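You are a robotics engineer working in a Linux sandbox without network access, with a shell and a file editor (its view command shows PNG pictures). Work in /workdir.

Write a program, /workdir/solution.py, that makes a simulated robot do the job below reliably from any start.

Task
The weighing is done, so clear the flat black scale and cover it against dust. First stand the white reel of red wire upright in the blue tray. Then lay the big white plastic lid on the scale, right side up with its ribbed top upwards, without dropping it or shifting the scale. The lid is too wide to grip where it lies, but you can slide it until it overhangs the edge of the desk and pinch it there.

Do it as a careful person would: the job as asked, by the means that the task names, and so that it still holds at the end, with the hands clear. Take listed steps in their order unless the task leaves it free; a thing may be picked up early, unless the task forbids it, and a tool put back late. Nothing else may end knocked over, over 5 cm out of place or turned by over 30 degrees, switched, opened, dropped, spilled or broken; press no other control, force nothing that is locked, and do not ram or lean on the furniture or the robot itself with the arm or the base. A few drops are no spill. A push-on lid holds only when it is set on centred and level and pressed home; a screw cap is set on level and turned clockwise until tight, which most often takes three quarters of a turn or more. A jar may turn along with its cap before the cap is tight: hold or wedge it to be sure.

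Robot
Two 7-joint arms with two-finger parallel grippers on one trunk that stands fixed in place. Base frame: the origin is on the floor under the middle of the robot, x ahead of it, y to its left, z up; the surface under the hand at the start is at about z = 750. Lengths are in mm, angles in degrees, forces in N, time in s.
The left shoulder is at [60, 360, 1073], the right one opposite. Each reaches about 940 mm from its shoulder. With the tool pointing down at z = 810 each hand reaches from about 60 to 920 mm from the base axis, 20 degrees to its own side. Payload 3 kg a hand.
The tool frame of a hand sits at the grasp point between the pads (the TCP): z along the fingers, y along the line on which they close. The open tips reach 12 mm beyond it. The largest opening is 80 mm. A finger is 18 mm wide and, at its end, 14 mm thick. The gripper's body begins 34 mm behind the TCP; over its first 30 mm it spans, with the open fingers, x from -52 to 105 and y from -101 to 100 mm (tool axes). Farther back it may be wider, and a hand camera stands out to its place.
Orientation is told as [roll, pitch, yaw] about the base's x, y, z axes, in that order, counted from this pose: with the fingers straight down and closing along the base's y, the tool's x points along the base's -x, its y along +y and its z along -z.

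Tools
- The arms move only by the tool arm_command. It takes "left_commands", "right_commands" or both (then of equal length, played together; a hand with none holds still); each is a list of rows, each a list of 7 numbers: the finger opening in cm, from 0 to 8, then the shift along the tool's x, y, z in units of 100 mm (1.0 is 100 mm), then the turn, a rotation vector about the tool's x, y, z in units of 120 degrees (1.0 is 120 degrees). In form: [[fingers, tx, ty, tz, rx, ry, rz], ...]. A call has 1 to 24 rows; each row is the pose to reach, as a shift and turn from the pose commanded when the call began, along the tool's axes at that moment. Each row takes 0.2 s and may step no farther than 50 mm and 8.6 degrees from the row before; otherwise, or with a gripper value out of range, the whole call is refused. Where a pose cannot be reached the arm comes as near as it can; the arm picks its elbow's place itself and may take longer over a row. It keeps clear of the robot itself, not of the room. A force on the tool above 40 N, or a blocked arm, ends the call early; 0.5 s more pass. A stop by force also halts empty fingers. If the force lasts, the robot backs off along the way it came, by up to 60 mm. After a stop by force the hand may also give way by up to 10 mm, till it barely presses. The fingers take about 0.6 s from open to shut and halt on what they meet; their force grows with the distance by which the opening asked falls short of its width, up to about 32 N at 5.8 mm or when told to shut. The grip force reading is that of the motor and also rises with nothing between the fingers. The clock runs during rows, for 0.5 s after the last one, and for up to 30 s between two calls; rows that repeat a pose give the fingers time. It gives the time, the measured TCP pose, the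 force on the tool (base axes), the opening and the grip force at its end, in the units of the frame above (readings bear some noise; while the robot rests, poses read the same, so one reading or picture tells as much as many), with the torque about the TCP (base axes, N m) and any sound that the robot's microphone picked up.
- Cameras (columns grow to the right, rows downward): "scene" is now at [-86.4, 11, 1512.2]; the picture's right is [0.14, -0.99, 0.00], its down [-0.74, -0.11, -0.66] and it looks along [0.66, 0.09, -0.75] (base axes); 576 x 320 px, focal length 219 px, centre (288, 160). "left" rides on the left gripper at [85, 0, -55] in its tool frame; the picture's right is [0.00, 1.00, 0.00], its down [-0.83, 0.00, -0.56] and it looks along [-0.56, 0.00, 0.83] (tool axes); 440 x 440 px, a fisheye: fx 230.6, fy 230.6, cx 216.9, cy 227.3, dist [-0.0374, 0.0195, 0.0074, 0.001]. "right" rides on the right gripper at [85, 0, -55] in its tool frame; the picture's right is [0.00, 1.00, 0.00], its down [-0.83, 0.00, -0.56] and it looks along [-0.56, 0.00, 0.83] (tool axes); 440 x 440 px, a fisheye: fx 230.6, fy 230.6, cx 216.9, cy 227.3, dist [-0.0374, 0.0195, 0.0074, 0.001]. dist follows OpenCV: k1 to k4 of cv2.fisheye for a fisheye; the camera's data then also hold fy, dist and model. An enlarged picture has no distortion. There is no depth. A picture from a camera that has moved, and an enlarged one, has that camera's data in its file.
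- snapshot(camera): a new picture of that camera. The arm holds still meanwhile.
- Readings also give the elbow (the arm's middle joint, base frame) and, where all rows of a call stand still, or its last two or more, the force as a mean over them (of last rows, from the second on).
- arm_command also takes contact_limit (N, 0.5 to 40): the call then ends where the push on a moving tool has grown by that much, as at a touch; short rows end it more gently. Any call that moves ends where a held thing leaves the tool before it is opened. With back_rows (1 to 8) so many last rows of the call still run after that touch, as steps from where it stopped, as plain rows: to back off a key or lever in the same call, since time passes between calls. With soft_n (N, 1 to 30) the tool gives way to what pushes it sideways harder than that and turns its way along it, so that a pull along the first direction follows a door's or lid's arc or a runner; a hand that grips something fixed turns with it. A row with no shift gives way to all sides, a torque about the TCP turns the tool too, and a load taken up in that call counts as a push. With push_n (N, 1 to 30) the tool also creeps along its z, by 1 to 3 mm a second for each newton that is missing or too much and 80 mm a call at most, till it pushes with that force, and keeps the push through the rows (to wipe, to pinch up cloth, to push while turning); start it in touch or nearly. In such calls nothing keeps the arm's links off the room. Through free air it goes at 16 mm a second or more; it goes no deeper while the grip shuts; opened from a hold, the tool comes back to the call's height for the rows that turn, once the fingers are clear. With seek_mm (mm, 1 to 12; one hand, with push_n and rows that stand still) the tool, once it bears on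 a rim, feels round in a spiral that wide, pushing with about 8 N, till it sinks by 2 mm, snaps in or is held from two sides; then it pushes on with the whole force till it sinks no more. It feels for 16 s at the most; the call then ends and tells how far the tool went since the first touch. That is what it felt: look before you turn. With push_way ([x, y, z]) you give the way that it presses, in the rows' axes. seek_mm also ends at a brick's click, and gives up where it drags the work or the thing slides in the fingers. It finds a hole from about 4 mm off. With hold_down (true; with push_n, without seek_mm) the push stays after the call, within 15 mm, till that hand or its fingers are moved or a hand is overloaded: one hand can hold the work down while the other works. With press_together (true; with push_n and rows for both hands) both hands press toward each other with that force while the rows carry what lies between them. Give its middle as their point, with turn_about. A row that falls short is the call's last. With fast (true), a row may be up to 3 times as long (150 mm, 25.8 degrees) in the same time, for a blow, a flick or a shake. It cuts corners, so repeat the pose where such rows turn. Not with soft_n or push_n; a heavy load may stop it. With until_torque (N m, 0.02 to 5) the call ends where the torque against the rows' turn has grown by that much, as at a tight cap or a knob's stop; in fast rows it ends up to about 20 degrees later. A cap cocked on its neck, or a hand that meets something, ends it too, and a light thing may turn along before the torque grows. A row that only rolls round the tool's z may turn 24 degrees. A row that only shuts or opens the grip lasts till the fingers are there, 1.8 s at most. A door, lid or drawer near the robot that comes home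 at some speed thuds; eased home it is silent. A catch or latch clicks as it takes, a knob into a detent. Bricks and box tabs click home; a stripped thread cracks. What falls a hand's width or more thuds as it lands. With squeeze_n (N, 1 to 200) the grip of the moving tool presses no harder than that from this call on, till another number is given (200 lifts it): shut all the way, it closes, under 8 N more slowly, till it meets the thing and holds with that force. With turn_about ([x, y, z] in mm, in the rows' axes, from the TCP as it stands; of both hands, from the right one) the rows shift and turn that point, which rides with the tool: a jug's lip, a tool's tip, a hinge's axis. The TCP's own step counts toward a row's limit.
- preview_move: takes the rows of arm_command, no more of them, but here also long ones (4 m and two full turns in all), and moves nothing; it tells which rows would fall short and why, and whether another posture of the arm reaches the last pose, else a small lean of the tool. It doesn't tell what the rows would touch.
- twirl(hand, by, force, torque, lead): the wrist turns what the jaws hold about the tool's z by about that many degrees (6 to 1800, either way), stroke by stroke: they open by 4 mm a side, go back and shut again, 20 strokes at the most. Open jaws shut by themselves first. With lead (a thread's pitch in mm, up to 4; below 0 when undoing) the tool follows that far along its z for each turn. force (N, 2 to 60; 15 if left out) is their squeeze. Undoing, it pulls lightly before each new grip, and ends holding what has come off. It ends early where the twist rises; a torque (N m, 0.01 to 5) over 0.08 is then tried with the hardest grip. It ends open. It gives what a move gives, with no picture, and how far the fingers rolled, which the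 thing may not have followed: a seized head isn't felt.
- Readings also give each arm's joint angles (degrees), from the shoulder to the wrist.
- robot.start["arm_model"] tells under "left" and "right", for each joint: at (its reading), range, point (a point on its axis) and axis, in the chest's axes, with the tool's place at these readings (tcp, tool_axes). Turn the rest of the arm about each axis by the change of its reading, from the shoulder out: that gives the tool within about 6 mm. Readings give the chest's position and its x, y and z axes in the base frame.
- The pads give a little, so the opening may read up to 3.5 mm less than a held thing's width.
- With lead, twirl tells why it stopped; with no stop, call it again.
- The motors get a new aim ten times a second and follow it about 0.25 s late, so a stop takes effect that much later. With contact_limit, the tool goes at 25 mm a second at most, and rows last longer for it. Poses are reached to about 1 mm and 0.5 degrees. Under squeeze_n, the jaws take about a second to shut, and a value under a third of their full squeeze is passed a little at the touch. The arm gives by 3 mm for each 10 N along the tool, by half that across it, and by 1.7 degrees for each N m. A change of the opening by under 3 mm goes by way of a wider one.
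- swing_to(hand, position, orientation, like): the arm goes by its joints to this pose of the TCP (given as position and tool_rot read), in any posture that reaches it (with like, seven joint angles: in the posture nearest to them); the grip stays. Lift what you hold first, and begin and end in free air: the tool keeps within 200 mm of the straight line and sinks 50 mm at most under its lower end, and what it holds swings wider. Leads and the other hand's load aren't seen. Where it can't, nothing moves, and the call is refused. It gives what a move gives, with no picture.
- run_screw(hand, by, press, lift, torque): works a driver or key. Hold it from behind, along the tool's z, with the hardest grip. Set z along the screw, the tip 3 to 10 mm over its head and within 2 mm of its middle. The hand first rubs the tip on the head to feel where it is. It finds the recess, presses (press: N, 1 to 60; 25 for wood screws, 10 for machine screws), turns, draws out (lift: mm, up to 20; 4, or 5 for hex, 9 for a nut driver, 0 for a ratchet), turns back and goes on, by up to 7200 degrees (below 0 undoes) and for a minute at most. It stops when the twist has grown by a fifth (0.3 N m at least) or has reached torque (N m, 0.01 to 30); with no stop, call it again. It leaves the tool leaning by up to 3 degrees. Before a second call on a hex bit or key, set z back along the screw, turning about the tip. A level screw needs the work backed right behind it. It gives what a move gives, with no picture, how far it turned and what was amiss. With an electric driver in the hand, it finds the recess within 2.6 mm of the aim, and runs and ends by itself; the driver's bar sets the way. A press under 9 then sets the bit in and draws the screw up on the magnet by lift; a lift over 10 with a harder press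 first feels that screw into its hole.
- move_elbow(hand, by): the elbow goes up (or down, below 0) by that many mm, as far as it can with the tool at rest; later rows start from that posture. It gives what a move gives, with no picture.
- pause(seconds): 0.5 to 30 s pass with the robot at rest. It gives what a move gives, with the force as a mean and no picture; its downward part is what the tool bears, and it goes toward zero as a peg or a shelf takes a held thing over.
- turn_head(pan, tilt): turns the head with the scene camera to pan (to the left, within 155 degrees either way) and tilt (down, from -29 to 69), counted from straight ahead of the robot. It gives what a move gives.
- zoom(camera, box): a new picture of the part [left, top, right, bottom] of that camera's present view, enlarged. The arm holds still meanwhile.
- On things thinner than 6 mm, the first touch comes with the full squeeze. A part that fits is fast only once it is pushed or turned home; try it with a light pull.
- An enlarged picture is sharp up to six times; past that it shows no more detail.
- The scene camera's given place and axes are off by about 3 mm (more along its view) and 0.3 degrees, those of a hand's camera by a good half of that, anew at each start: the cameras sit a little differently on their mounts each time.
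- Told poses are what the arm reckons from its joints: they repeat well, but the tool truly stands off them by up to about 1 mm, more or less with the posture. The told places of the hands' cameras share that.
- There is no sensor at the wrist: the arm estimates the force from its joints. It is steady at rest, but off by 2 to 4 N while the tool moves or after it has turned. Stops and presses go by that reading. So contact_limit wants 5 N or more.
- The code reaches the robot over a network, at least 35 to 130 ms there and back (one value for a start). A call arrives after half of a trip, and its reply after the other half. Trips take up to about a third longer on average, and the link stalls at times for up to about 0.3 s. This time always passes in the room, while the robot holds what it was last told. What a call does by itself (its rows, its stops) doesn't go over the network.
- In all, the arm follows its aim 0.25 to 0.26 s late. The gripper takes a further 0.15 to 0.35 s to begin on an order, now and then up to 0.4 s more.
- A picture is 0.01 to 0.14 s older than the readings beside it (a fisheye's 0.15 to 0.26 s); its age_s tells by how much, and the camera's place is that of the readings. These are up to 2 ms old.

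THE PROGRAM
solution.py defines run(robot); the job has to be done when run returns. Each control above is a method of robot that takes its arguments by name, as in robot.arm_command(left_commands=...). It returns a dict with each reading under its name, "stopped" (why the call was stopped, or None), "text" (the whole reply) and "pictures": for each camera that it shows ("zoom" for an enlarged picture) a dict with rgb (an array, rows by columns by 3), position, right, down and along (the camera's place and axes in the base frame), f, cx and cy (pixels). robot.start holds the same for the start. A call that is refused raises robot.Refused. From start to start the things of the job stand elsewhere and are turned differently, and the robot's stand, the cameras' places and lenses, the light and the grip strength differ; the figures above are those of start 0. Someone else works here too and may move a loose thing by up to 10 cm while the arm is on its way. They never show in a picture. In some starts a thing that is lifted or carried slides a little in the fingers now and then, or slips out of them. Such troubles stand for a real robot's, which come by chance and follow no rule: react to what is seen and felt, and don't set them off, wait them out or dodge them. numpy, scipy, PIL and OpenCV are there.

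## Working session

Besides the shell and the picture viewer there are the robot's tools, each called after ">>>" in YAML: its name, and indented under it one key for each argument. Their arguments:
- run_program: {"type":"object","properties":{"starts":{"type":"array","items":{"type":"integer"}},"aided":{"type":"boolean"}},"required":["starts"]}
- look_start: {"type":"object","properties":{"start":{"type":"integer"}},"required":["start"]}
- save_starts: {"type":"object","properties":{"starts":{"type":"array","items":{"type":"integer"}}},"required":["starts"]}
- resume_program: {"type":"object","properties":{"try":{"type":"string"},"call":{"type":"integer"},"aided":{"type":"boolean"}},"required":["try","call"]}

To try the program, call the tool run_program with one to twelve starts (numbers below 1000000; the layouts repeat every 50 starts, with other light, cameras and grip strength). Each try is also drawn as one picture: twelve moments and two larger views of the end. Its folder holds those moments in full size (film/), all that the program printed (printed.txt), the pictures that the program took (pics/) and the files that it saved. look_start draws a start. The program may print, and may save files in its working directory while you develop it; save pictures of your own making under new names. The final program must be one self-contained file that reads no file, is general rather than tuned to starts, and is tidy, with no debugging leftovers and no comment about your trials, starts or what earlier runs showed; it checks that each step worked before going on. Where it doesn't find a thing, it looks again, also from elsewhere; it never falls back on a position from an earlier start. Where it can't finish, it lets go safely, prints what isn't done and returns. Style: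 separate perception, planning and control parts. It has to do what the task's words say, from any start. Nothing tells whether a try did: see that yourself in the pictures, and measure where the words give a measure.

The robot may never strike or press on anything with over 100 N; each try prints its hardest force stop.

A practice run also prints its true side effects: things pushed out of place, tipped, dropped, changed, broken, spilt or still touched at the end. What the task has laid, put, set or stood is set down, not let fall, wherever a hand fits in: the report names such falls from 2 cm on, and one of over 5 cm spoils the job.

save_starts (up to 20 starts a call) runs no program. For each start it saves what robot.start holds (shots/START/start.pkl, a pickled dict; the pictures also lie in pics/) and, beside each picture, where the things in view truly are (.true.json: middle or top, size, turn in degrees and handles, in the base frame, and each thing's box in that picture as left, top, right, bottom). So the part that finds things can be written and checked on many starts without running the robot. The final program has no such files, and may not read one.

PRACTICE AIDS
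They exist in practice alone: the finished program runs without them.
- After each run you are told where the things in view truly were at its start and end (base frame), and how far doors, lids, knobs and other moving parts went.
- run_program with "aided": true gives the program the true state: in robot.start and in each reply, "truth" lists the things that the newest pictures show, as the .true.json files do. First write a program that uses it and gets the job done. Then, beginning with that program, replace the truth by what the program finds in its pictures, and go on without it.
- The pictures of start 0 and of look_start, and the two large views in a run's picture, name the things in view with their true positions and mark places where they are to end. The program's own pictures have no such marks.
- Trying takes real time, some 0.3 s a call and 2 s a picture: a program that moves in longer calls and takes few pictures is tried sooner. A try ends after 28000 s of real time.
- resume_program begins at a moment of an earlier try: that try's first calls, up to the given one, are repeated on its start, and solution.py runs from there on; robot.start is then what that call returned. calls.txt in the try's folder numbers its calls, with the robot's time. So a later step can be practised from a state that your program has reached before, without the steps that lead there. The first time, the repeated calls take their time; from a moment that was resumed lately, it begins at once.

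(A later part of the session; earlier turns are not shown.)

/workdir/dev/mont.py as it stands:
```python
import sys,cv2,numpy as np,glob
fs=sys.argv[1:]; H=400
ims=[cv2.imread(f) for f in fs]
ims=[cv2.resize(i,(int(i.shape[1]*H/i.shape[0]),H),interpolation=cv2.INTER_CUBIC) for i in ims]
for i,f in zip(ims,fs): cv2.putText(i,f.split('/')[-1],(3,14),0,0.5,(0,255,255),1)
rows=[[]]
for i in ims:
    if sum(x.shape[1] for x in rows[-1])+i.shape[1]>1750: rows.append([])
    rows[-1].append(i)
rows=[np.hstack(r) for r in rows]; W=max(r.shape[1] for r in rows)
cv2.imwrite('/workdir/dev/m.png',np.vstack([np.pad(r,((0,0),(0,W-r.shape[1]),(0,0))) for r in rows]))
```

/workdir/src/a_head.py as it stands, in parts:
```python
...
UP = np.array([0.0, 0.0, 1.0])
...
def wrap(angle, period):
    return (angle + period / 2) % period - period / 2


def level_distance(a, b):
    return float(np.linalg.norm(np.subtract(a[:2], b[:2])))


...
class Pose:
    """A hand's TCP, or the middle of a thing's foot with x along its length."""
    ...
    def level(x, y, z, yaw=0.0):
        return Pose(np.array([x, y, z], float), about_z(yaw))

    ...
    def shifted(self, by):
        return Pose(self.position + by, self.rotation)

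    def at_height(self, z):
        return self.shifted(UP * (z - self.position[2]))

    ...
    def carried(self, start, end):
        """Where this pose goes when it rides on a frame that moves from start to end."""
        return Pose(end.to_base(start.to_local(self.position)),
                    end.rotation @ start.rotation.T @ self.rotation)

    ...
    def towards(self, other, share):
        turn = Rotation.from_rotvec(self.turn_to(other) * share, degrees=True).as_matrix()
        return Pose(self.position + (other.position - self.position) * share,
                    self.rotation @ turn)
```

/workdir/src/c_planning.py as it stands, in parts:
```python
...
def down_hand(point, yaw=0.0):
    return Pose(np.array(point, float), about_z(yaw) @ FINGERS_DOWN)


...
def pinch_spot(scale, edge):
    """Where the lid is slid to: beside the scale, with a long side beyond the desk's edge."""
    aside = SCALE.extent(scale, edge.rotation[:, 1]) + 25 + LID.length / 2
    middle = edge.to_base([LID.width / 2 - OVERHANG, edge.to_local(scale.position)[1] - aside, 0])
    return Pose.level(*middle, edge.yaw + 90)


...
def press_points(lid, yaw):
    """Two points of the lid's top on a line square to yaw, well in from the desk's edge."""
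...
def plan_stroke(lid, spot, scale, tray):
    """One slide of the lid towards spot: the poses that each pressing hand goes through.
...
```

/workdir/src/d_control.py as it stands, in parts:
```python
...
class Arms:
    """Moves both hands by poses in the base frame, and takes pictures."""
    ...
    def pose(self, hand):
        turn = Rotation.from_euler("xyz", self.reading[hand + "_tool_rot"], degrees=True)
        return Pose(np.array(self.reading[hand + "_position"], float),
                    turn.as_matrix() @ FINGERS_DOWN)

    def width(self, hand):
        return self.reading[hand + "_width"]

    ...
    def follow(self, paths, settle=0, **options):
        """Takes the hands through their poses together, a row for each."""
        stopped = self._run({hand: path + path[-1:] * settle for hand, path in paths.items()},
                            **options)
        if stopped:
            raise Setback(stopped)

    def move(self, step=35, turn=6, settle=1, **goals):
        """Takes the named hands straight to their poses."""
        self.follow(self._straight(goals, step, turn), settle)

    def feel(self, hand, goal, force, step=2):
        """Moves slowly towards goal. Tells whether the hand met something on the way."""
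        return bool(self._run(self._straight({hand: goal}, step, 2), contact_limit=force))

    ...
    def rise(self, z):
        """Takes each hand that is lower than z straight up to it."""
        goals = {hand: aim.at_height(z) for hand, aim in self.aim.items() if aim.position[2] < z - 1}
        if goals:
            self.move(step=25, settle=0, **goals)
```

View /workdir/runs/022_start8/film.png

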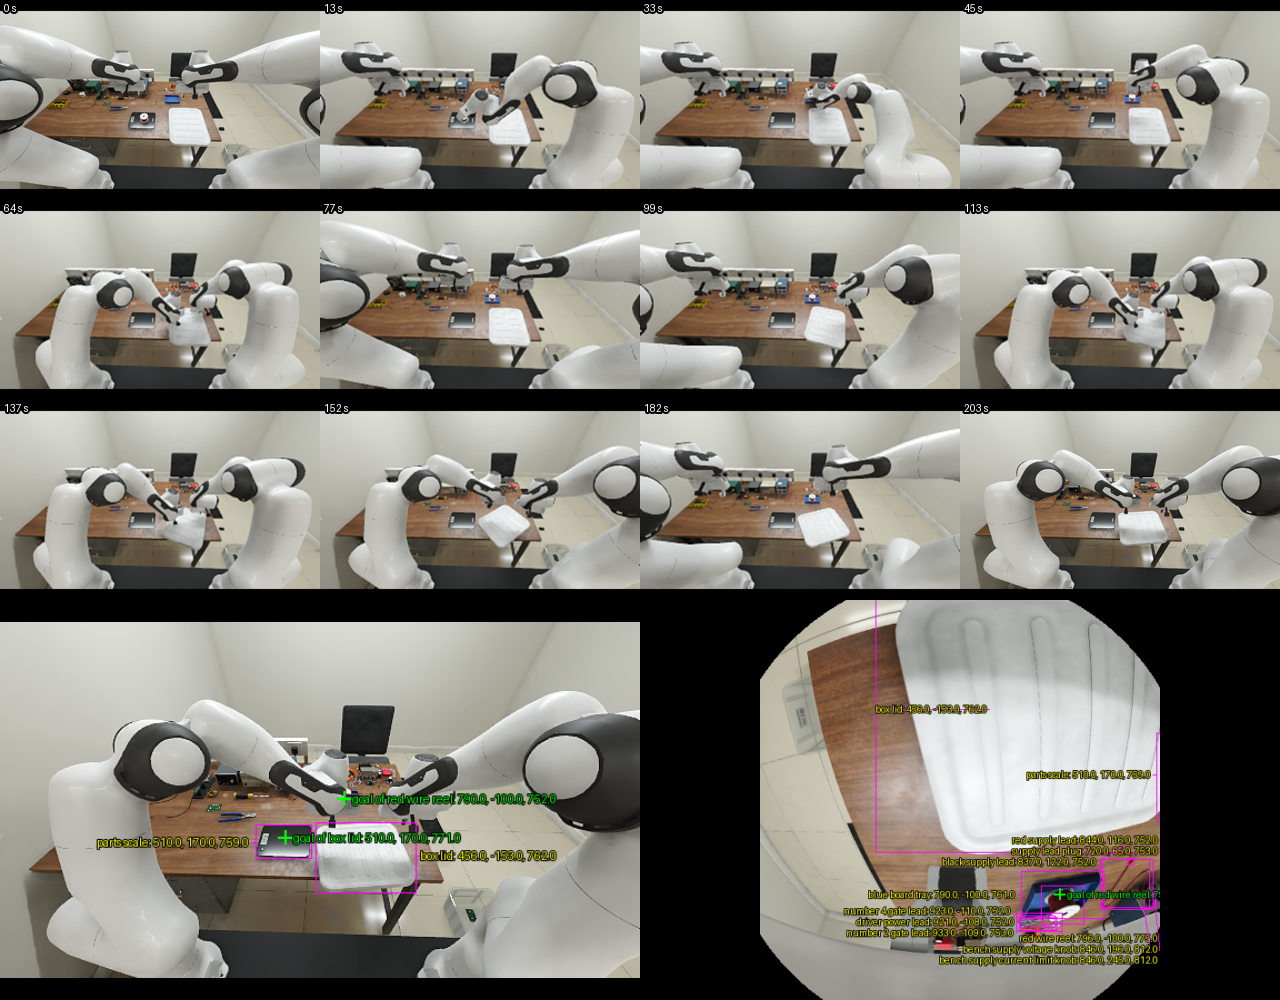

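```bash
cd /workdir; cat > dev/x.sh <<'E'
#!/bin/sh
# usage: x.sh script.py  -> solution.py = library + experiment
cd /workdir
cat src/a_head.py src/b_perception.py src/c_planning.py src/d_control.py src/e_job.py $1 > solution.py
E
chmod +x dev/x.sh; cat > dev/e1.py <<'E'
def show(r):
    print('t%.1f'%r['time'], *['%s %s %s w%.1f g%.0f F%s T%s'%(h[0],r[h+'_position'],r[h+'_tool_rot'],r[h+'_width'],r[h+'_gripper_force'],r[h+'_wrist_force'],r[h+'_torque']) for h in ('left','right')], (r['stopped'] or '')[:60])
def run(robot):
    a=Arms(robot); a.opening.update(left=0,right=0)
    lid=Pose.level(477.3,-207.1,750,-0.5); scale=Pose.level(509,169.3,750,90); edge=Pose.level(350.6,169.3,750,0); tray=Pose.level(786.6,-100.4,750,90)
    paths=plan_stroke(lid,pinch_spot(scale,edge),scale,tray)
    paths={h:[p.shifted(a.aim[h].position-paths[h][0].position*[1,1,0]-UP*paths[h][0].position[2]) for p in paths[h]] for h in paths}
    print(len(paths['left']), [p.position.round(1).tolist() for p in paths['left'][:8]])
    for i in range(0,16,2):
        try: a.follow({h:paths[h][i:i+2] for h in paths})
        except Setback as s: print(s)
        show(a.reading)
        if a.reading['stopped']:
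            print(a.reading['text']); break
    robot.snapshot(camera='scene'); robot.snapshot(camera='left'); robot.snapshot(camera='right')
E
dev/x.sh dev/e1.py
```

```text
(no output)
```

>>> resume_program:
  try: "022_start8"
  call: 38

```text
start 8: the program ran to its end; ended at 66 s after 5 calls; force stops 1, the hardest at 40 N; side effects: none; picture: runs/023_start8/film.png
truly, at the start (base frame, mm): red wire reel middle [510.0, 152.0, 791.0], turned -90.0 degrees; blue board tray top [790.0, -100.0, 752.0], turned -90.0 degrees; box lid middle [477.0, -207.0, 762.0], turned 179.0 degrees; parts scale middle [510.0, 170.0, 759.0], turned 180.0 degrees; parts scale tare button middle [455.0, 256.0, 769.0], slid to -0.0 (shut 0.0, open 2.0); pliers middle [643.0, 418.0, 758.0], turned -84.0 degrees; bench supply voltage knob middle [846.0, 196.0, 812.0], turned to 0.0 degrees (shut 0.0, open 270.0); bench supply current limit knob middle [846.0, 245.0, 812.0], turned to 135.0 degrees (shut 0.0, open 270.0); blue board tray middle [790.0, -100.0, 761.0], turned -90.0 degrees; cross screwdriver middle [795.0, 380.0, 765.0], turned -86.0 degrees; kit tester function knob middle [871.0, 329.0, 808.0], turned to 0.0 degrees (shut 0.0, open 270.0); black supply lead middle [837.0, 122.0, 752.0]
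truly, at the end (base frame, mm): box lid middle [477.0, -208.0, 762.0], turned 179.0 degrees; parts scale middle [510.0, 170.0, 759.0], turned 180.0 degrees; blue board tray middle [790.0, -100.0, 761.0], turned -90.0 degrees; driver board middle [940.0, -255.0, 760.0], turned 91.0 degrees; power bridge board middle [1011.0, -263.0, 778.0], turned 90.0 degrees; red pulse box middle [1031.0, -365.0, 761.0], turned 90.0 degrees
truly, parts that move: parts scale tare button slides from 0 (shut) to 2 (open) mm: -0 at the start, -0 to -0 on the way, -0 at the end; bench supply voltage knob turns from 0 (shut) to 270 (open) degrees: 0 at the start, 0 to 0 on the way, 0 at the end; bench supply current limit knob turns from 0 (shut) to 270 (open) degrees: 135 at the start, 135 to 135 on the way, 135 at the end; kit tester function knob turns from 0 (shut) to 270 (open) degrees: 0 at the start, 0 to 0 on the way, 0 at the end
24 [[495.8, -82.8, 785.9], [500.6, -82.1, 785.9], [505.3, -81.6, 785.9], [510.0, -81.2, 785.9], [514.7, -81.0, 785.9], [519.3, -80.9, 785.9], [523.9, -81.0, 785.9], [528.4, -81.1, 785.9]]
t65.0 l [500.3, -82.0, 785.8] [0.0, 0.0, 20.1] w0.0 g28 F[-5.7, -0.6, 6.0] T[0.05, -0.09, 0.15] r [596.6, -334.0, 785.6] [-0.1, -0.3, 20.6] w0.0 g28 F[1.0, 1.3, 4.1] T[0.06, 0.09, -0.01] 
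stopped in row 2 (left hand): the force on the tool passed its limit at 40 N (the readings are from after the stop); the commanded pose is now the measured one
t65.9 l [501.3, -81.7, 786.0] [0.0, 0.0, 19.8] w12.7 g0 F[-0.7, -0.1, -1.1] T[-0.05, -0.02, 0.08] r [595.1, -335.1, 785.7] [0.0, 0.0, 19.9] w0.0 g29 F[-0.7, -1.5, -2.0] T[0.15, 0.01, -0.15] stopped in row 2 (left hand): the force on the tool passed i
time: 65.9
left_position: [501.3, -81.7, 786.0]
left_tool_rot: [0.0, 0.0, 19.8]
left_wrist_force: [-0.7, -0.1, -1.1]
left_torque: [-0.05, -0.02, 0.08]
left_width: 12.7
left_gripper_force: 0.0
left_joint angles: [31.9, 39.0, 13.1, 108.9, -14.8, 33.8, 74.4]
left_elbow: [272.2, 206.1, 1268.0]
right_position: [595.1, -335.1, 785.7]
right_tool_rot: [0.0, 0.0, 19.9]
right_wrist_force: [-0.7, -1.5, -2.0]
right_torque: [0.15, 0.01, -0.15]
right_width: 0.0
right_gripper_force: 28.8
right_joint angles: [14.2, 28.6, -10.2, 128.6, 12.1, 23.8, -25.7]
right_elbow: [279.0, -320.2, 1312.0]
left joints allow a turn about the tool's z of: [310.0, -90.0]
right joints allow a turn about the tool's z of: [170.0, -230.0]
chest position: [-0.4, 0.1, 1072.9]
chest axes: [[1.0, -0.0001, 0.0003], [0.0001, 1.0, 0.0], [-0.0003, 0.0, 1.0]]
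head pan, tilt: [1.5, 42.0]
stops so far: 1, the hardest at 40 N
stopped in row 2 (left hand): the force on the tool passed its limit at 40 N (the readings are from after the stop); the commanded pose is now the measured one
```

```bash
cd /workdir/runs; ls 023_start8/pics 022_start8/pics | tr '\n' ' '; python ../dev/mont.py 023_start8/pics/00[1-9]*.png; sed -n '95,150p' 022_start8/log.txt | cut -c1-225 | grep -v "views_over\|snapshot\|rise\|edge\|scale (" 
```

```text
022_start8/pics: 000_left.json 000_left.png 000_right.json 000_right.png 000_scene.json 000_scene.png 002_right.json 002_right.png 003_left.json 003_left.png 008_right.json 008_right.png 011_right.json 011_right.png 014_right.json 014_right.png 017_right.json 017_right.png 020_right.json 020_right.png 022_right.json 022_right.png 028_right.json 028_right.png 029_right.json 029_right.png 036_right.json 036_right.png 039_left.json 039_left.png 045_left.json 045_left.png 046_right.json 046_right.png 054_right.json 054_right.png 057_left.json 057_left.png 063_left.json 063_left.png 064_right.json 064_right.png 072_right.json 072_right.png 075_left.json 075_left.png 081_left.json 081_left.png 082_right.json 082_right.png 090_right.json 090_right.png 092_left.json 092_left.png 099_left.json 099_left.png 100_right.json 100_right.png 107_right.json 107_right.png 113_left.json 113_left.png 114_right.json 114_right.png 122_right.json 122_right.png 124_left.json 124_left.png 130_left.json 130_left.png 131_right.json 131_right.png  023_start8/pics: 052_scene.json 052_scene.png 053_left.json 053_left.png 054_right.json 054_right.png      lid ([477.9, -196.0, 750.4], -21.4, 'tilt 0.1 seen 1.00 sup 0.97 spr 0.31') ('TRUE', [478.0, -196.0, 762.0], 159.0, 0, [750.0, 773.0])
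74 t135 move<stroke<slide_lid_out l [488.7, -66.4, 899.0] w0.0 g30 F[-0.7, 1.3, -1.3] q[25, 23, 19, 114, -11, 43, 69] | r [567.9, -325.7, 899.9] w0.0 g28 F[-1.0, -1.4, -0.5] q[22, 9, -18, 135, 5, 35, -17]  
75 t137 move<stroke<slide_lid_out l [488.6, -66.5, 811.7] w0.0 g30 F[-1.0, 0.8, -1.6] q[28, 33, 16, 114, -15, 34, 72] | r [568.0, -324.8, 811.6] w0.0 g28 F[-0.1, -1.2, 0.3] q[21, 22, -16, 134, 15, 24, -24]  
76 t141 feel<stroke<slide_lid_out l [488.6, -66.5, 785.9] w0.0 g30 F[0.4, 0.6, 1.6] q[29, 36, 14, 113, -16, 32, 73] stopped in row 15 (left hand): the force on the tool changed by as much as was asked; the commanded pose now 
77 t145 feel<stroke<slide_lid_out r [568.4, -324.8, 781.8] w0.0 g28 F[0.5, -0.2, 1.0] q[19, 26, -13, 133, 17, 21, -26] stopped in row 17 (right hand): the force on the tool changed by as much as was asked; the commanded pose 
     touchfit [ 2.4 -1.  -0.7] seen 0.18 sup 1.00 spr 0.60
80 t146 move<stroke<slide_lid_out l [488.6, -66.5, 785.8] w0.0 g29 F[0.6, 1.3, 6.6] q[29, 36, 14, 113, -16, 31, 73] | r [568.2, -324.8, 781.7] w0.0 g28 F[0.2, -0.2, 6.6] q[19, 26, -13, 133, 17, 20, -26]  
81 t151 stroke<slide_lid_out<cover_scale l [567.8, -75.6, 785.7] w0.0 g30 F[-2.2, 0.9, 7.3] q[22, 46, 20, 97, -22, 40, 36] | r [488.1, -333.5, 781.8] w0.0 g28 F[1.1, -0.5, 8.9] q[27, 20, -18, 148, 27, 13, 0]  
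83 t155 move<stroke<slide_lid_out l [529.5, 169.0, 1080.6] w80.0 g0 F[-0.2, 0.3, 1.1] q[2, -7, 19, 125, 2, 62, 20]  
     lid ([487.2, -178.8, 750.3], -52.5, 'tilt 0.2 seen 0.98 sup 1.00 spr 0.30') ('TRUE', [487.0, -180.0, 762.0], 128.0, 0, [750.0, 773.0])
86 t160 move<stroke<slide_lid_out l [473.5, -51.3, 899.7] w0.0 g29 F[0.3, 2.0, 1.3] q[17, 21, 28, 119, -15, 42, 74] | r [561.0, -307.0, 900.2] w0.0 g26 F[-0.8, 0.5, 0.6] q[38, 9, -31, 136, 8, 35, -18]  
87 t162 move<stroke<slide_lid_out l [473.4, -51.0, 811.4] w0.0 g30 F[-0.1, 0.2, 1.3] q[21, 32, 22, 118, -22, 32, 78] | r [560.6, -306.3, 811.8] w0.0 g26 F[0.1, 0.2, -0.3] q[34, 23, -25, 135, 23, 25, -29]  
88 t166 feel<stroke<slide_lid_out l [473.9, -51.2, 781.8] w0.0 g29 F[0.5, -0.2, -0.6] q[23, 36, 20, 117, -24, 30, 80] stopped in row 18 (left hand): the force on the tool changed by as much as was asked; the commanded pose no
89 t170 feel<stroke<slide_lid_out r [560.3, -306.6, 785.5] w0.0 g27 F[-1.9, 0.8, 2.0] q[31, 27, -22, 134, 26, 22, -31] stopped in row 15 (right hand): the force on the tool changed by as much as was asked; the commanded pose 
     touchfit [ 1.1 -1.9 -1.2] seen 0.21 sup 1.00 spr 0.57
92 t171 move<stroke<slide_lid_out l [474.6, -51.5, 782.0] w0.0 g29 F[1.8, 1.2, 4.6] q[23, 36, 20, 117, -24, 30, 80] | r [561.1, -306.5, 785.5] w0.0 g26 F[-5.3, 0.2, 8.3] q[31, 27, -22, 134, 26, 22, -31]  
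93 t174 stroke<slide_lid_out<cover_scale l [497.8, -38.4, 781.9] w13.9 g1 F[-0.3, 0.3, -0.2] q[18, 37, 23, 115, -27, 32, 61] | r [506.4, -307.2, 785.9] w0.0 g26 F[-1.8, -0.6, 1.5] q[36, 22, -24, 144, 30, 17, -17] stopped in r
95 t180 move<point_right_hand_down<cover_scale l [451.2, 540.9, 1098.7] w80.0 g0 F[-0.7, -0.5, -1.4] q[-20, -21, -3, 137, -1, 64, -23]  
     lid ([469.6, -163.6, 750.2], -70.6, 'tilt 0.3 seen 1.00 sup 1.00 spr 0.34') ('TRUE', [469.0, -164.0, 762.0], 109.0, 0, [750.0, 773.0])
100 t188 move<stroke<slide_lid_out l [496.5, -31.2, 899.7] w0.0 g28 F[-0.5, -0.1, -1.2] q[12, 22, 30, 119, -16, 42, 63] | r [542.0, -298.0, 899.9] w0.0 g29 F[-1.4, -0.2, 0.4] q[45, 7, -37, 140, 8, 33, -7]  
101 t190 move<stroke<slide_lid_out l [496.8, -30.6, 811.8] w0.0 g28 F[-0.3, -0.6, -0.9] q[15, 33, 25, 118, -25, 33, 68] | r [542.3, -296.9, 811.5] w0.0 g30 F[-1.3, -0.8, 0.8] q[40, 22, -29, 138, 27, 24, -21]  
102 t194 feel<stroke<slide_lid_out l [497.1, -30.7, 781.7] w0.0 g28 F[1.4, -0.1, 0.2] q[17, 37, 23, 116, -27, 31, 69] stopped in row 18 (left hand): the force on the tool changed by as much as was asked; the commanded pose no
103 t197 feel<stroke<slide_lid_out r [542.7, -296.8, 785.6] w0.0 g29 F[0.9, 0.3, 1.7] q[37, 26, -25, 137, 31, 21, -24] stopped in row 15 (right hand): the force on the tool changed by as much as was asked; the commanded pose 
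     touchfit [ 0.5 -1.4 -1.2] seen 0.19 sup 1.00 spr 28.30
106 t199 move<stroke<slide_lid_out l [497.1, -30.7, 781.6] w0.0 g28 F[0.5, 2.5, 6.3] q[17, 37, 22, 116, -27, 31, 69] | r [542.7, -296.7, 785.5] w0.0 g30 F[-1.2, 0.5, 8.7] q[37, 26, -25, 137, 30, 21, -24]  
107 t201 stroke<slide_lid_out<cover_scale l [515.9, -29.5, 781.8] w0.0 g0 F[-1.9, 2.2, 7.2] q[14, 39, 25, 113, -29, 33, 56] | r [502.5, -298.0, 785.7] w0.0 g29 F[0.1, 1.2, 2.5] q[41, 22, -26, 144, 34, 17, -13] stopped in row [ WARN:0@0.011] global loadsave.cpp:275 findDecoder imread_('023_start8/pics/00[1-9]*.png'): can't open/read file: check file path/integrity
Traceback (most recent call last):
  File "/workdir/runs/../dev/mont.py", line 4, in <module>
    ims=[cv2.resize(i,(int(i.shape[1]*H/i.shape[0]),H),interpolation=cv2.INTER_CUBIC) for i in ims]
                           ^^^^^^^
AttributeError: 'NoneType' object has no attribute 'shape'
```

View /workdir/dev/m.png

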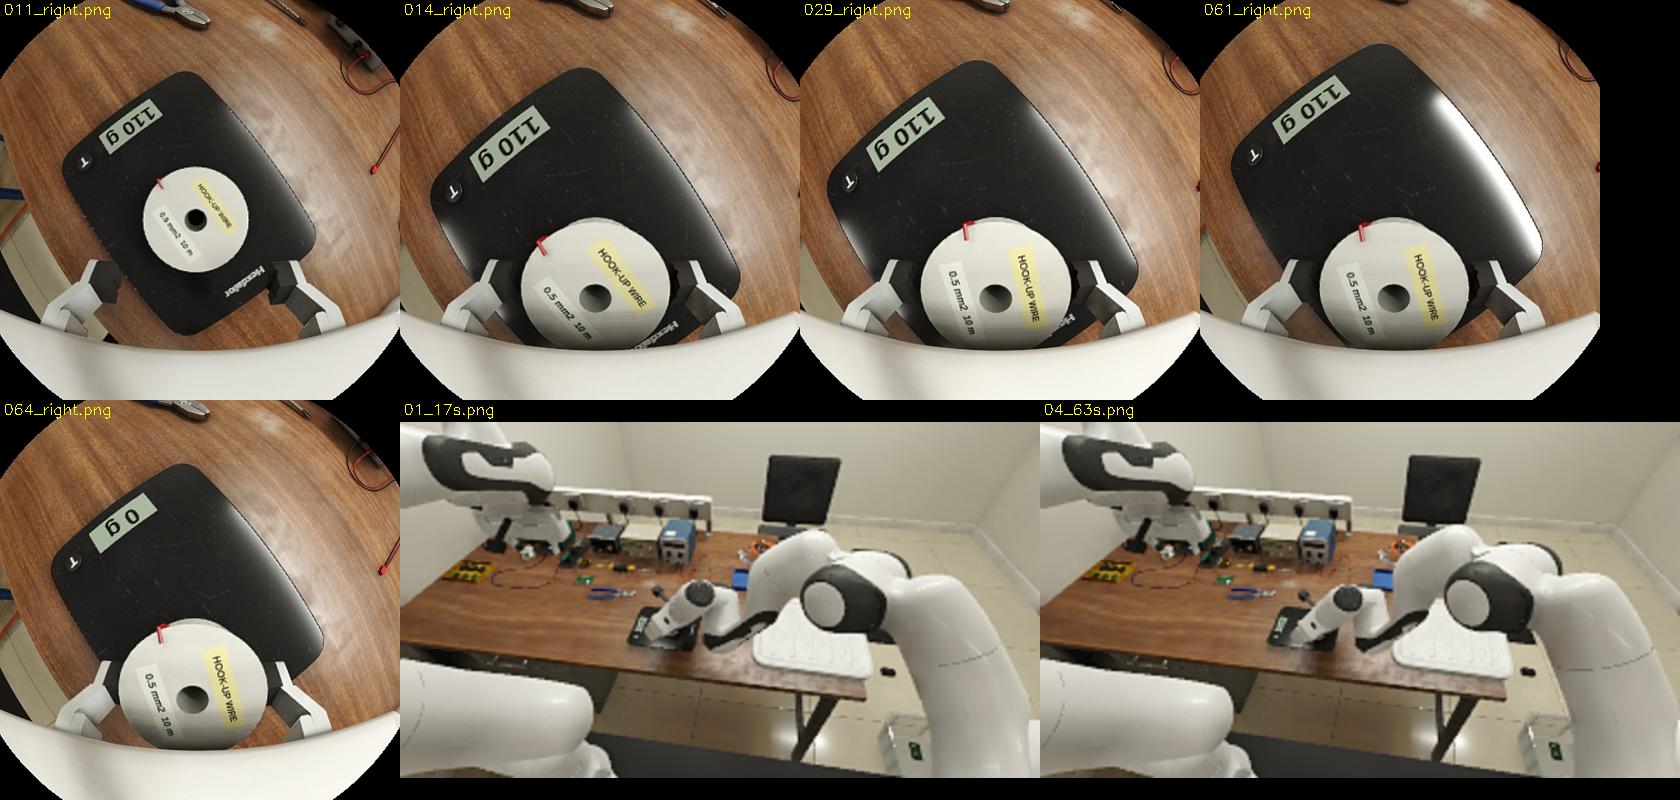

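```bash
cd /workdir/runs; python ../dev/mont.py 022_start8/pics/045_left.png 023_start8/pics/053_left.png 023_start8/pics/054_right.png 023_start8/pics/052_scene.png 023_start8/film/11*.png; grep -h "stroke<slide" 022_start29/log.txt 022_start22/log.txt | grep -v "^[0-9]* t[0-9]* move" | cut -c1-260
```

```text
44 t71 feel<stroke<slide_lid_out l [613.8, 25.0, 785.9] w0.0 g25 F[1.3, 0.3, 3.0] q[24, 41, 7, 103, -8, 35, 58] stopped in row 15 (left hand): the force on the tool changed by as much as was asked; the commanded pose now lies on the row's line, as far along as
45 t75 feel<stroke<slide_lid_out r [713.1, -225.7, 785.5] w0.0 g24 F[0.7, -1.3, -0.4] q[16, 43, -4, 98, 5, 38, -13] stopped in row 17 (right hand): the force on the tool changed by as much as was asked; the commanded pose now lies on the row's line, as far alo
49 t79 stroke<slide_lid_out<cover_scale l [631.8, 29.3, 785.8] w0.0 g24 F[-1.7, 2.2, 6.4] q[21, 43, 9, 99, -10, 37, 46] | r [676.7, -237.2, 785.8] w0.0 g24 F[0.0, -0.2, -1.9] q[18, 38, -6, 108, 7, 33, -3] stopped in row 9 (left hand): the force on the tool pas
58 t100 feel<stroke<slide_lid_out l [602.4, 29.3, 785.8] w0.0 g24 F[-0.8, 2.6, 1.4] q[24, 39, 7, 106, -8, 34, 56] stopped in row 15 (left hand): the force on the tool changed by as much as was asked; the commanded pose now lies on the row's line, as far along 
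59 t103 feel<stroke<slide_lid_out r [690.9, -225.6, 781.8] w0.0 g22 F[0.0, 0.5, 1.3] q[17, 41, -5, 104, 6, 34, -11] stopped in row 17 (right hand): the force on the tool changed by as much as was asked; the commanded pose now lies on the row's line, as far alo
63 t110 stroke<slide_lid_out<cover_scale l [668.5, 20.1, 785.6] w0.0 g25 F[-0.7, 1.4, 5.4] q[17, 49, 14, 89, -15, 42, 18] | r [581.3, -235.3, 781.5] w0.0 g21 F[3.2, 0.4, 5.2] q[27, 29, -12, 128, 15, 23, 21]  
70 t125 feel<stroke<slide_lid_out l [566.1, 44.9, 781.8] w0.0 g24 F[1.6, 1.3, 2.9] q[18, 36, 12, 115, -14, 30, 63] stopped in row 17 (left hand): the force on the tool changed by as much as was asked; the commanded pose now lies on the row's line, as far along
71 t129 feel<stroke<slide_lid_out r [664.8, -205.9, 785.6] w0.0 g24 F[-1.0, -1.2, 0.1] q[23, 38, -9, 109, 10, 33, -13] stopped in row 16 (right hand): the force on the tool changed by as much as was asked; the commanded pose now lies on the row's line, as far 
75 t134 stroke<slide_lid_out<cover_scale l [597.6, 60.8, 781.7] w13.9 g0 F[1.9, -1.5, -0.6] q[12, 39, 16, 110, -18, 32, 41] | r [601.5, -209.6, 785.8] w0.0 g24 F[-2.6, -1.1, 1.1] q[29, 31, -13, 123, 15, 26, 4] stopped in row 14 (left hand): the force on the to
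84 t153 feel<stroke<slide_lid_out l [592.0, 68.4, 781.9] w0.0 g24 F[-1.1, 0.2, 0.2] q[13, 37, 14, 112, -17, 31, 50] stopped in row 17 (left hand): the force on the tool changed by as much as was asked; the commanded pose now lies on the row's line, as far alon
85 t157 feel<stroke<slide_lid_out r [643.5, -195.7, 785.5] w0.0 g24 F[0.4, 2.6, 0.4] q[28, 36, -11, 113, 13, 31, -4] stopped in row 15 (right hand): the force on the tool changed by as much as was asked; the commanded pose now lies on the row's line, as far al
89 t161 stroke<slide_lid_out<cover_scale l [621.3, 69.0, 782.6] w0.0 g0 F[-1.1, -1.1, 1.7] q[10, 41, 17, 106, -20, 35, 33] | r [589.8, -198.7, 785.5] w0.0 g24 F[-1.5, 1.4, 4.9] q[33, 31, -15, 124, 17, 25, 12] stopped in row 12 (left hand): the force on the too
98 t181 feel<stroke<slide_lid_out l [618.8, 82.8, 782.0] w0.0 g24 F[-0.9, 0.5, -0.7] q[9, 40, 16, 108, -19, 34, 40] stopped in row 18 (left hand): the force on the tool changed by as much as was asked; the commanded pose now lies on the row's line, as far alon
99 t185 feel<stroke<slide_lid_out r [628.0, -187.0, 781.8] w0.0 g24 F[0.4, -0.9, 1.3] q[32, 36, -14, 115, 16, 29, 4] stopped in row 18 (right hand): the force on the tool changed by as much as was asked; the commanded pose now lies on the row's line, as far al
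103 t188 stroke<slide_lid_out<cover_scale l [628.2, 82.3, 781.7] w0.0 g24 F[-4.3, 1.4, 5.1] q[9, 41, 17, 106, -20, 35, 36] | r [620.1, -186.4, 781.8] w0.0 g24 F[3.4, 0.1, 5.5] q[32, 35, -14, 117, 17, 29, 7]  
34 t59 feel<stroke<slide_lid_out l [581.1, -154.8, 781.7] w0.0 g19 F[1.0, 1.1, 0.7] q[35, 55, 12, 77, -13, 48, 51] stopped in row 18 (left hand): the force on the tool changed by as much as was asked; the commanded pose now lies on the row's line, as far along
35 t63 feel<stroke<slide_lid_out r [576.8, -423.7, 782.1] w0.0 g19 F[-0.5, 0.0, 0.9] q[6, 27, -11, 131, 14, 22, -17] stopped in row 17 (right hand): the force on the tool changed by as much as was asked; the commanded pose now lies on the row's line, as far al
39 t70 stroke<slide_lid_out<cover_scale l [579.4, -10.0, 781.6] w0.0 g18 F[-0.1, -0.7, 5.4] q[24, 41, 11, 105, -13, 34, 44] | r [582.7, -279.5, 782.1] w0.0 g19 F[0.8, -1.8, 9.7] q[20, 28, -10, 129, 12, 22, 0]  
```

View /workdir/dev/m.png

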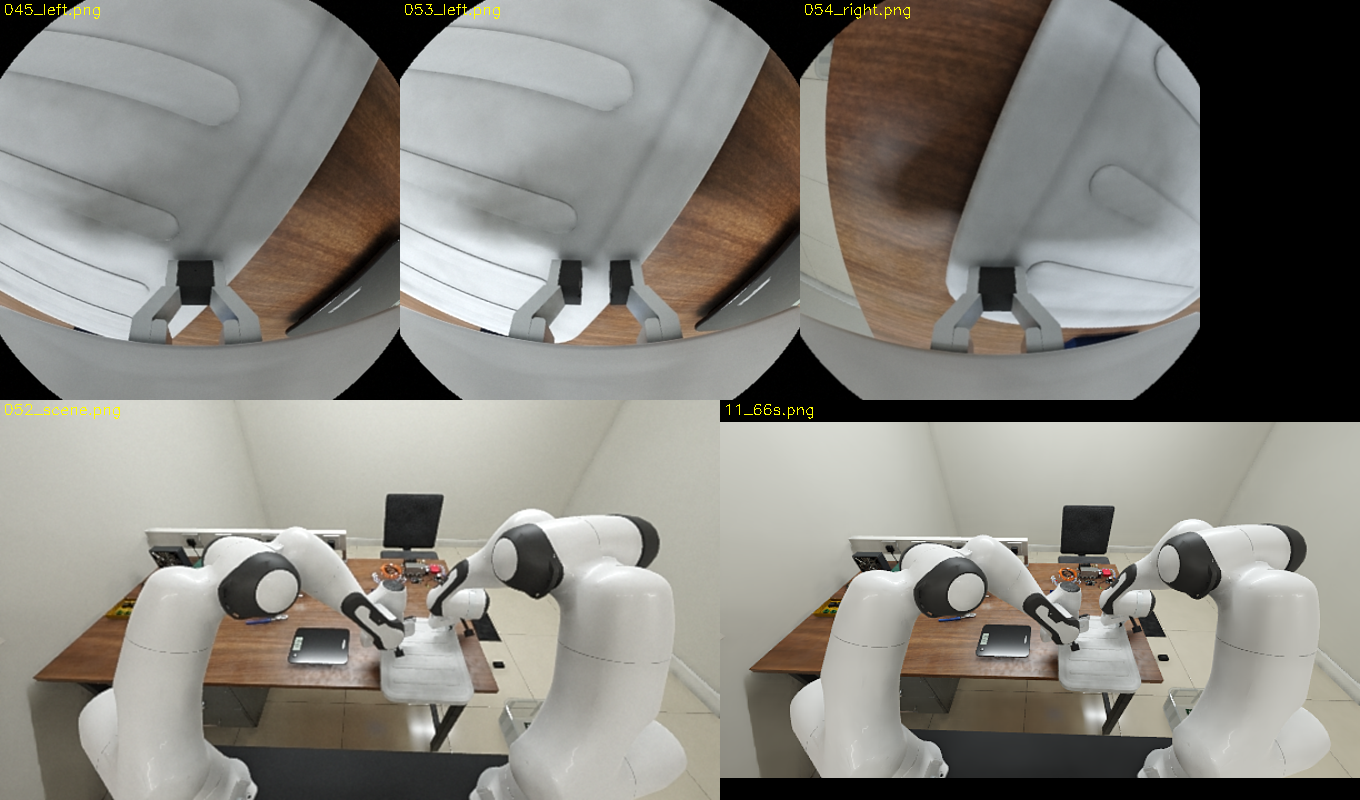

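```bash
cd /workdir; cat > dev/e1.py <<'E'
def show(r):
    print('t%.1f'%r['time'], *['%s %s %s w%.1f g%.0f F%s'%(h[0],r[h+'_position'],r[h+'_tool_rot'][2],r[h+'_width'],r[h+'_gripper_force'],r[h+'_wrist_force']) for h in ('left','right')], (r['stopped'] or '')[:40], [(t['centre'][:2],t['yaw']) for t in r.get('truth',[]) if t['name']=='box lid'])
def run(robot):
    a=Arms(robot)
    lid=Pose.level(477.3,-207.1,750,-0.5); scale=Pose.level(509,169.3,750,90); edge=Pose.level(350.6,169.3,750,0); tray=Pose.level(786.6,-100.4,750,90)
    P=plan_stroke(lid,pinch_spot(scale,edge),scale,tray)
    a.opening.update(left=OPEN_TEST,right=OPEN_TEST)
    a.move(**{h:P[h][0].at_height(812) for h in P},settle=4)
    for h in P: a.feel(h,P[h][0].at_height(773),force=5)
    paths={h:[p.at_height(a.pose(h).position[2]-3.2) for p in P[h]] for h in P}
    a.move(**{h:paths[h][0] for h in P}); show(a.reading)
    for k in range(6):
        try: a.follow({h:paths[h][::1 if k%2==0 else -1] for h in paths},settle=0)
        except Setback as s: show(a.reading); break
        r=robot.snapshot(camera='scene'); a.reading['truth']=r['truth']
        show(a.reading)
OPEN_TEST=16
E
dev/x.sh dev/e1.py
```

```text
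(no output)
```

>>> resume_program:
  try: "022_start8"
  call: 33
  aided: true

```text
start 8: the program ran to its end; ended at 88 s after 11 calls; force stops 1, the hardest at 40 N; side effects: none; picture: runs/024_start8/film.png
truly, at the start (base frame, mm): red wire reel middle [510.0, 152.0, 791.0], turned -90.0 degrees; blue board tray top [790.0, -100.0, 752.0], turned -90.0 degrees; box lid middle [477.0, -207.0, 762.0], turned 179.0 degrees; parts scale middle [510.0, 170.0, 759.0], turned 180.0 degrees; parts scale tare button middle [455.0, 256.0, 769.0], slid to -0.0 (shut 0.0, open 2.0); pliers middle [643.0, 418.0, 758.0], turned -84.0 degrees; bench supply voltage knob middle [846.0, 196.0, 812.0], turned to 0.0 degrees (shut 0.0, open 270.0); bench supply current limit knob middle [846.0, 245.0, 812.0], turned to 135.0 degrees (shut 0.0, open 270.0); blue board tray middle [790.0, -100.0, 761.0], turned -90.0 degrees; cross screwdriver middle [795.0, 380.0, 765.0], turned -86.0 degrees; kit tester function knob middle [871.0, 329.0, 808.0], turned to 0.0 degrees (shut 0.0, open 270.0); black supply lead middle [837.0, 122.0, 752.0]
truly, at the end (base frame, mm): red wire reel middle [796.0, -100.0, 775.0], turned -119.0 degrees; blue board tray top [790.0, -100.0, 752.0], turned -90.0 degrees; box lid middle [477.0, -208.0, 762.0], turned -178.0 degrees; parts scale middle [510.0, 170.0, 759.0], turned 180.0 degrees; blue board tray middle [790.0, -100.0, 761.0], turned -90.0 degrees; parts scale tare button middle [455.0, 256.0, 769.0], slid to -0.0 (shut 0.0, open 2.0); driver board middle [940.0, -255.0, 760.0], turned 91.0 degrees; gate transformer board middle [956.0, -371.0, 764.0], turned 85.0 degrees; black supply lead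 middle [837.0, 122.0, 752.0]; red supply lead middle [844.0, 116.0, 752.0]; power bridge board middle [1011.0, -263.0, 778.0], turned 90.0 degrees; red pulse box middle [1031.0, -365.0, 761.0], turned 90.0 degrees; bench supply voltage knob middle [846.0, 196.0, 812.0], turned to 0.0 degrees (shut 0.0, open 270.0)
truly, parts that move: parts scale tare button slides from 0 (shut) to 2 (open) mm: -0 at the start, -0 to -0 on the way, -0 at the end; bench supply voltage knob turns from 0 (shut) to 270 (open) degrees: 0 at the start, 0 to 0 on the way, 0 at the end; bench supply current limit knob turns from 0 (shut) to 270 (open) degrees: 135 at the start, 135 to 135 on the way, 135 at the end; kit tester function knob turns from 0 (shut) to 270 (open) degrees: 0 at the start, 0 to 0 on the way, 0 at the end
t65.5 l [495.4, -82.3, 785.9] 22.1 w16.1 g0 F[-2.6, -1.7, 5.0] r [599.1, -332.2, 785.7] 22.4 w15.8 g0 F[-3.3, 1.1, 6.9]  [([478.0, -207.0], 179.0)]
t70.9 l [590.7, -99.3, 785.6] -22.3 w16.1 g0 F[-3.0, -0.9, 4.9] r [489.0, -350.3, 785.7] -22.2 w15.8 g0 F[2.4, 0.6, 7.7]  [([490.0, -176.0], 136.0)]
t76.5 l [497.9, -81.1, 785.8] 22.3 w15.8 g0 F[2.6, -1.2, 4.3] r [598.4, -332.0, 785.6] 22.1 w16.1 g0 F[-0.8, -0.5, 6.8]  [([478.0, -206.0], 179.0)]
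t82.0 l [590.9, -98.7, 785.7] -22.3 w16.1 g1 F[-4.1, 0.8, 6.4] r [489.3, -350.6, 785.6] -22.3 w16.1 g1 F[3.0, -3.6, 8.0]  [([488.0, -177.0], 141.0)]
t87.5 l [504.0, -79.8, 785.8] 19.7 w16.1 g0 F[0.1, -1.2, 1.5] r [593.5, -336.1, 785.6] 19.7 w15.8 g0 F[-1.2, -0.1, 1.0] stopped in row 24 (right hand): the forc [([477.0, -208.0], -178.0)]
```

```bash
cd /workdir; cat > dev/e1.py <<'E'
def run(robot):
    a=Arms(robot)
    def truth():
        r=robot.snapshot(camera='scene')
        t=[t for t in r['truth'] if t['name']=='box lid'][0]
        return Pose.level(*t['centre'][:2],750,wrap(t['yaw']+45,180)-45)
    a.rise(850)
    for name,opening,tilt,depth in VARIANTS:
        res=[]
        for k in range(8):
            lid=truth()
            end=Pose.level(500,-180,750,-45 if lid.yaw>-22 else 0)
            turn=end.yaw-lid.yaw
            pts=press_points(lid,-turn/2)
            T=Rotation.from_euler('xy',tilt,degrees=True).as_matrix()
            H={h:Pose(np.array(pts[h]),down_hand(pts[h],-turn/2).rotation@T) for h in pts}
            n=23
            P={h:[H[h].carried(lid,lid.towards(end,s)) for s in np.arange(n+1)/n] for h in H}
            a.opening.update(left=opening,right=opening)
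            a.move(**{h:P[h][0].at_height(800) for h in P},settle=0,step=30)
            for h in P: a.feel(h,P[h][0].at_height(773),force=5)
            paths={h:[p.at_height(a.pose(h).position[2]-depth) for p in P[h]] for h in P}
            a.move(**{h:paths[h][0] for h in P}); fz=[a.reading[h+'_wrist_force'][2] for h in P]
            stop=''
            try: a.follow(paths,settle=0)
            except Setback as s: stop=str(s)[11:24]+' w%.0f %.0f'%(a.width('left'),a.width('right'))
            a.rise(800)
            l2=truth()
            res.append('%s F%s lag %.0f err %.0f'%(stop,fz,(end.yaw-l2.yaw)*np.sign(turn),level_distance(l2.position,end.position)))
        print(name,*res,sep='\n   ')
VARIANTS=[('tilt y',0,(0,-12),3.2),('tilt xy',0,(6,-10),3.2),('light flat open',16,(0,0),1.2)]
E
dev/x.sh dev/e1.py
```

```text
(no output)
```

>>> resume_program:
  try: "022_start8"
  call: 33
  aided: true

```text
start 8: the program ran to its end; ended at 356 s after 193 calls; force stops 11, the hardest at 40 N; side effects: none; picture: runs/025_start8/film.png
truly, at the start (base frame, mm): red wire reel middle [510.0, 152.0, 791.0], turned -90.0 degrees; blue board tray top [790.0, -100.0, 752.0], turned -90.0 degrees; box lid middle [477.0, -207.0, 762.0], turned 179.0 degrees; parts scale middle [510.0, 170.0, 759.0], turned 180.0 degrees; parts scale tare button middle [455.0, 256.0, 769.0], slid to -0.0 (shut 0.0, open 2.0); pliers middle [643.0, 418.0, 758.0], turned -84.0 degrees; bench supply voltage knob middle [846.0, 196.0, 812.0], turned to 0.0 degrees (shut 0.0, open 270.0); bench supply current limit knob middle [846.0, 245.0, 812.0], turned to 135.0 degrees (shut 0.0, open 270.0); blue board tray middle [790.0, -100.0, 761.0], turned -90.0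 degrees; cross screwdriver middle [795.0, 380.0, 765.0], turned -86.0 degrees; kit tester function knob middle [871.0, 329.0, 808.0], turned to 0.0 degrees (shut 0.0, open 270.0); black supply lead middle [837.0, 122.0, 752.0]
truly, at the end (base frame, mm): red wire reel middle [796.0, -100.0, 775.0], turned -119.0 degrees; blue board tray top [790.0, -100.0, 752.0], turned -90.0 degrees; box lid middle [492.0, -182.0, 762.0], turned 156.0 degrees; parts scale middle [510.0, 170.0, 759.0], turned 180.0 degrees; supply lead plug middle [720.0, 65.0, 753.0], turned -90.0 degrees; blue board tray middle [790.0, -100.0, 761.0], turned -90.0 degrees; parts scale tare button middle [455.0, 256.0, 769.0], slid to -0.0 (shut 0.0, open 2.0); black supply lead middle [837.0, 122.0, 752.0]; red supply lead middle [844.0, 116.0, 752.0]; number 4 gate lead middle [923.0, -110.0, 752.0]; green plug middle [891.0, -310.0, 753.0], turned -53.0 degrees; number 3 gate lead middle [938.0, -104.0, 753.0]; driver board middle [940.0, -255.0, 760.0], turned 91.0 degrees; transformer wire middle [935.0, -324.0, 753.0]; transformer wire middle [936.0, -322.0, 753.0]
truly, parts that move: parts scale tare button slides from 0 (shut) to 2 (open) mm: -0 at the start, -0 to -0 on the way, -0 at the end; bench supply voltage knob turns from 0 (shut) to 270 (open) degrees: 0 at the start, 0 to 0 on the way, 0 at the end; bench supply current limit knob turns from 0 (shut) to 270 (open) degrees: 135 at the start, 135 to 135 on the way, 135 at the end; kit tester function knob turns from 0 (shut) to 270 (open) degrees: 0 at the start, 0 to 0 on the way, 0 at the end
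tilt y
    F[6.7, 6.2] lag 8 err 9
   row 22 (right w0 3 F[5.5, 9.9] lag 7 err 8
    F[5.5, 5.9] lag 3 err 5
   row 12 (right w0 0 F[4.5, 10.2] lag 25 err 2
   row 12 (right w0 0 F[4.2, 6.7] lag 15 err 1
    F[6.0, 7.4] lag -0 err 2
    F[5.6, 8.4] lag 0 err 1
    F[6.2, 7.4] lag -0 err 1
tilt xy
    F[5.3, 8.9] lag 0 err 1
    F[5.8, 5.8] lag 3 err 3
    F[4.4, 8.1] lag 1 err 4
    F[3.5, 7.4] lag 1 err 1
    F[5.6, 8.4] lag 4 err 4
    F[4.9, 5.4] lag -0 err 1
   row 24 (right w0 0 F[5.8, 9.5] lag 6 err 4
    F[3.2, 7.3] lag 5 err 10
light flat open
    F[2.8, 3.1] lag 8 err 5
   row 13 (left  w16 16 F[3.8, 2.5] lag 33 err 3
    F[2.8, 1.6] lag 19 err 12
   row 3 (right  w16 16 F[0.9, 1.9] lag 26 err 11
   row 5 (right  w16 16 F[2.2, 2.1] lag 25 err 11
   row 6 (right  w16 16 F[1.8, 3.2] lag 25 err 10
   row 7 (right  w16 16 F[0.6, 4.4] lag 24 err 9
   row 3 (right  w16 16 F[2.1, 2.8] lag 24 err 8
```

```bash
cd /workdir; python - <<'E'
s=open('dev/e1.py').read()
s=s.replace("""            a.move(**{h:paths[h][0] for h in P}); fz=""","""            if depth==0: a.follow({h:[a.aim[h]]*6 for h in P},push_n=14)
            else: a.move(**{h:paths[h][0] for h in P})
            if depth==0: a.aim={h:a.aim[h] for h in P}; paths={h:[p.at_height(a.aim[h].position[2]) for p in P[h]] for h in P}
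            fz=""")
s=s.replace("try: a.follow(paths,settle=0)","try: a.follow(paths,settle=0,**({'push_n':14} if depth==0 else {}))")
s=s.replace("            a.rise(800)\n","            fz+=[a.reading[h+'_wrist_force'] for h in P]\n            a.rise(800)\n")
s=s[:s.index('VARIANTS=')]+"VARIANTS=[('firm shut',0,(0,0),6.5),('firm open',16,(0,0),6.5),('push_n',0,(0,0),0)]\n"
open('dev/e1.py','w').write(s)
E
dev/x.sh dev/e1.py
```

```text
(no output)
```

>>> resume_program:
  try: "022_start8"
  call: 33
  aided: true

```text
start 8: the program crashed; ended at 98 s after 30 calls; force stops 4, the hardest at 40 N; side effects: white box lid is still touched; picture: runs/026_start8/film.png
truly, at the start (base frame, mm): red wire reel middle [510.0, 152.0, 791.0], turned -90.0 degrees; blue board tray top [790.0, -100.0, 752.0], turned -90.0 degrees; box lid middle [477.0, -207.0, 762.0], turned 179.0 degrees; parts scale middle [510.0, 170.0, 759.0], turned 180.0 degrees; parts scale tare button middle [455.0, 256.0, 769.0], slid to -0.0 (shut 0.0, open 2.0); pliers middle [643.0, 418.0, 758.0], turned -84.0 degrees; bench supply voltage knob middle [846.0, 196.0, 812.0], turned to 0.0 degrees (shut 0.0, open 270.0); bench supply current limit knob middle [846.0, 245.0, 812.0], turned to 135.0 degrees (shut 0.0, open 270.0); blue board tray middle [790.0, -100.0, 761.0], turned -90.0 degrees; cross screwdriver middle [795.0, 380.0, 765.0], turned -86.0 degrees; kit tester function knob middle [871.0, 329.0, 808.0], turned to 0.0 degrees (shut 0.0, open 270.0); black supply lead middle [837.0, 122.0, 752.0]
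truly, at the end (base frame, mm): red wire reel middle [796.0, -100.0, 775.0], turned -119.0 degrees; blue board tray top [790.0, -100.0, 752.0], turned -90.0 degrees; box lid middle [498.0, -186.0, 762.0], turned 136.0 degrees; parts scale middle [510.0, 170.0, 759.0], turned 180.0 degrees; blue board tray middle [790.0, -100.0, 761.0], turned -90.0 degrees; parts scale tare button middle [455.0, 256.0, 769.0], slid to -0.0 (shut 0.0, open 2.0); black supply lead middle [837.0, 122.0, 752.0]; red supply lead middle [844.0, 116.0, 752.0]; number 4 gate lead middle [923.0, -110.0, 752.0]; number 3 gate lead middle [938.0, -104.0, 753.0]; green plug middle [891.0, -310.0, 753.0], turned -53.0 degrees; driver board middle [940.0, -255.0, 760.0], turned 91.0 degrees
truly, parts that move: parts scale tare button slides from 0 (shut) to 2 (open) mm: -0 at the start, -0 to -0 on the way, -0 at the end; bench supply voltage knob turns from 0 (shut) to 270 (open) degrees: 0 at the start, 0 to 0 on the way, 0 at the end; bench supply current limit knob turns from 0 (shut) to 270 (open) degrees: 135 at the start, 135 to 135 on the way, 135 at the end; kit tester function knob turns from 0 (shut) to 270 (open) degrees: 0 at the start, 0 to 0 on the way, 0 at the end
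Traceback (most recent call last):
  File "solution.py", line 1189, in run
    else: a.move(**{h:paths[h][0] for h in P})
          ~~~~~~^^^^^^^^^^^^^^^^^^^^^^^^^^^^^^
  File "solution.py", line 729, in move
    self.follow(self._straight(goals, step, turn), settle)
    ~~~~~~~~~~~^^^^^^^^^^^^^^^^^^^^^^^^^^^^^^^^^^^^^^^^^^^
  File "solution.py", line 725, in follow
    raise Setback(stopped)
<run_path>.Setback: stopped in row 1 (right hand): the force on the tool passed its limit at 40 N (the readings are from after the stop); the commanded pose is now the measured one
```

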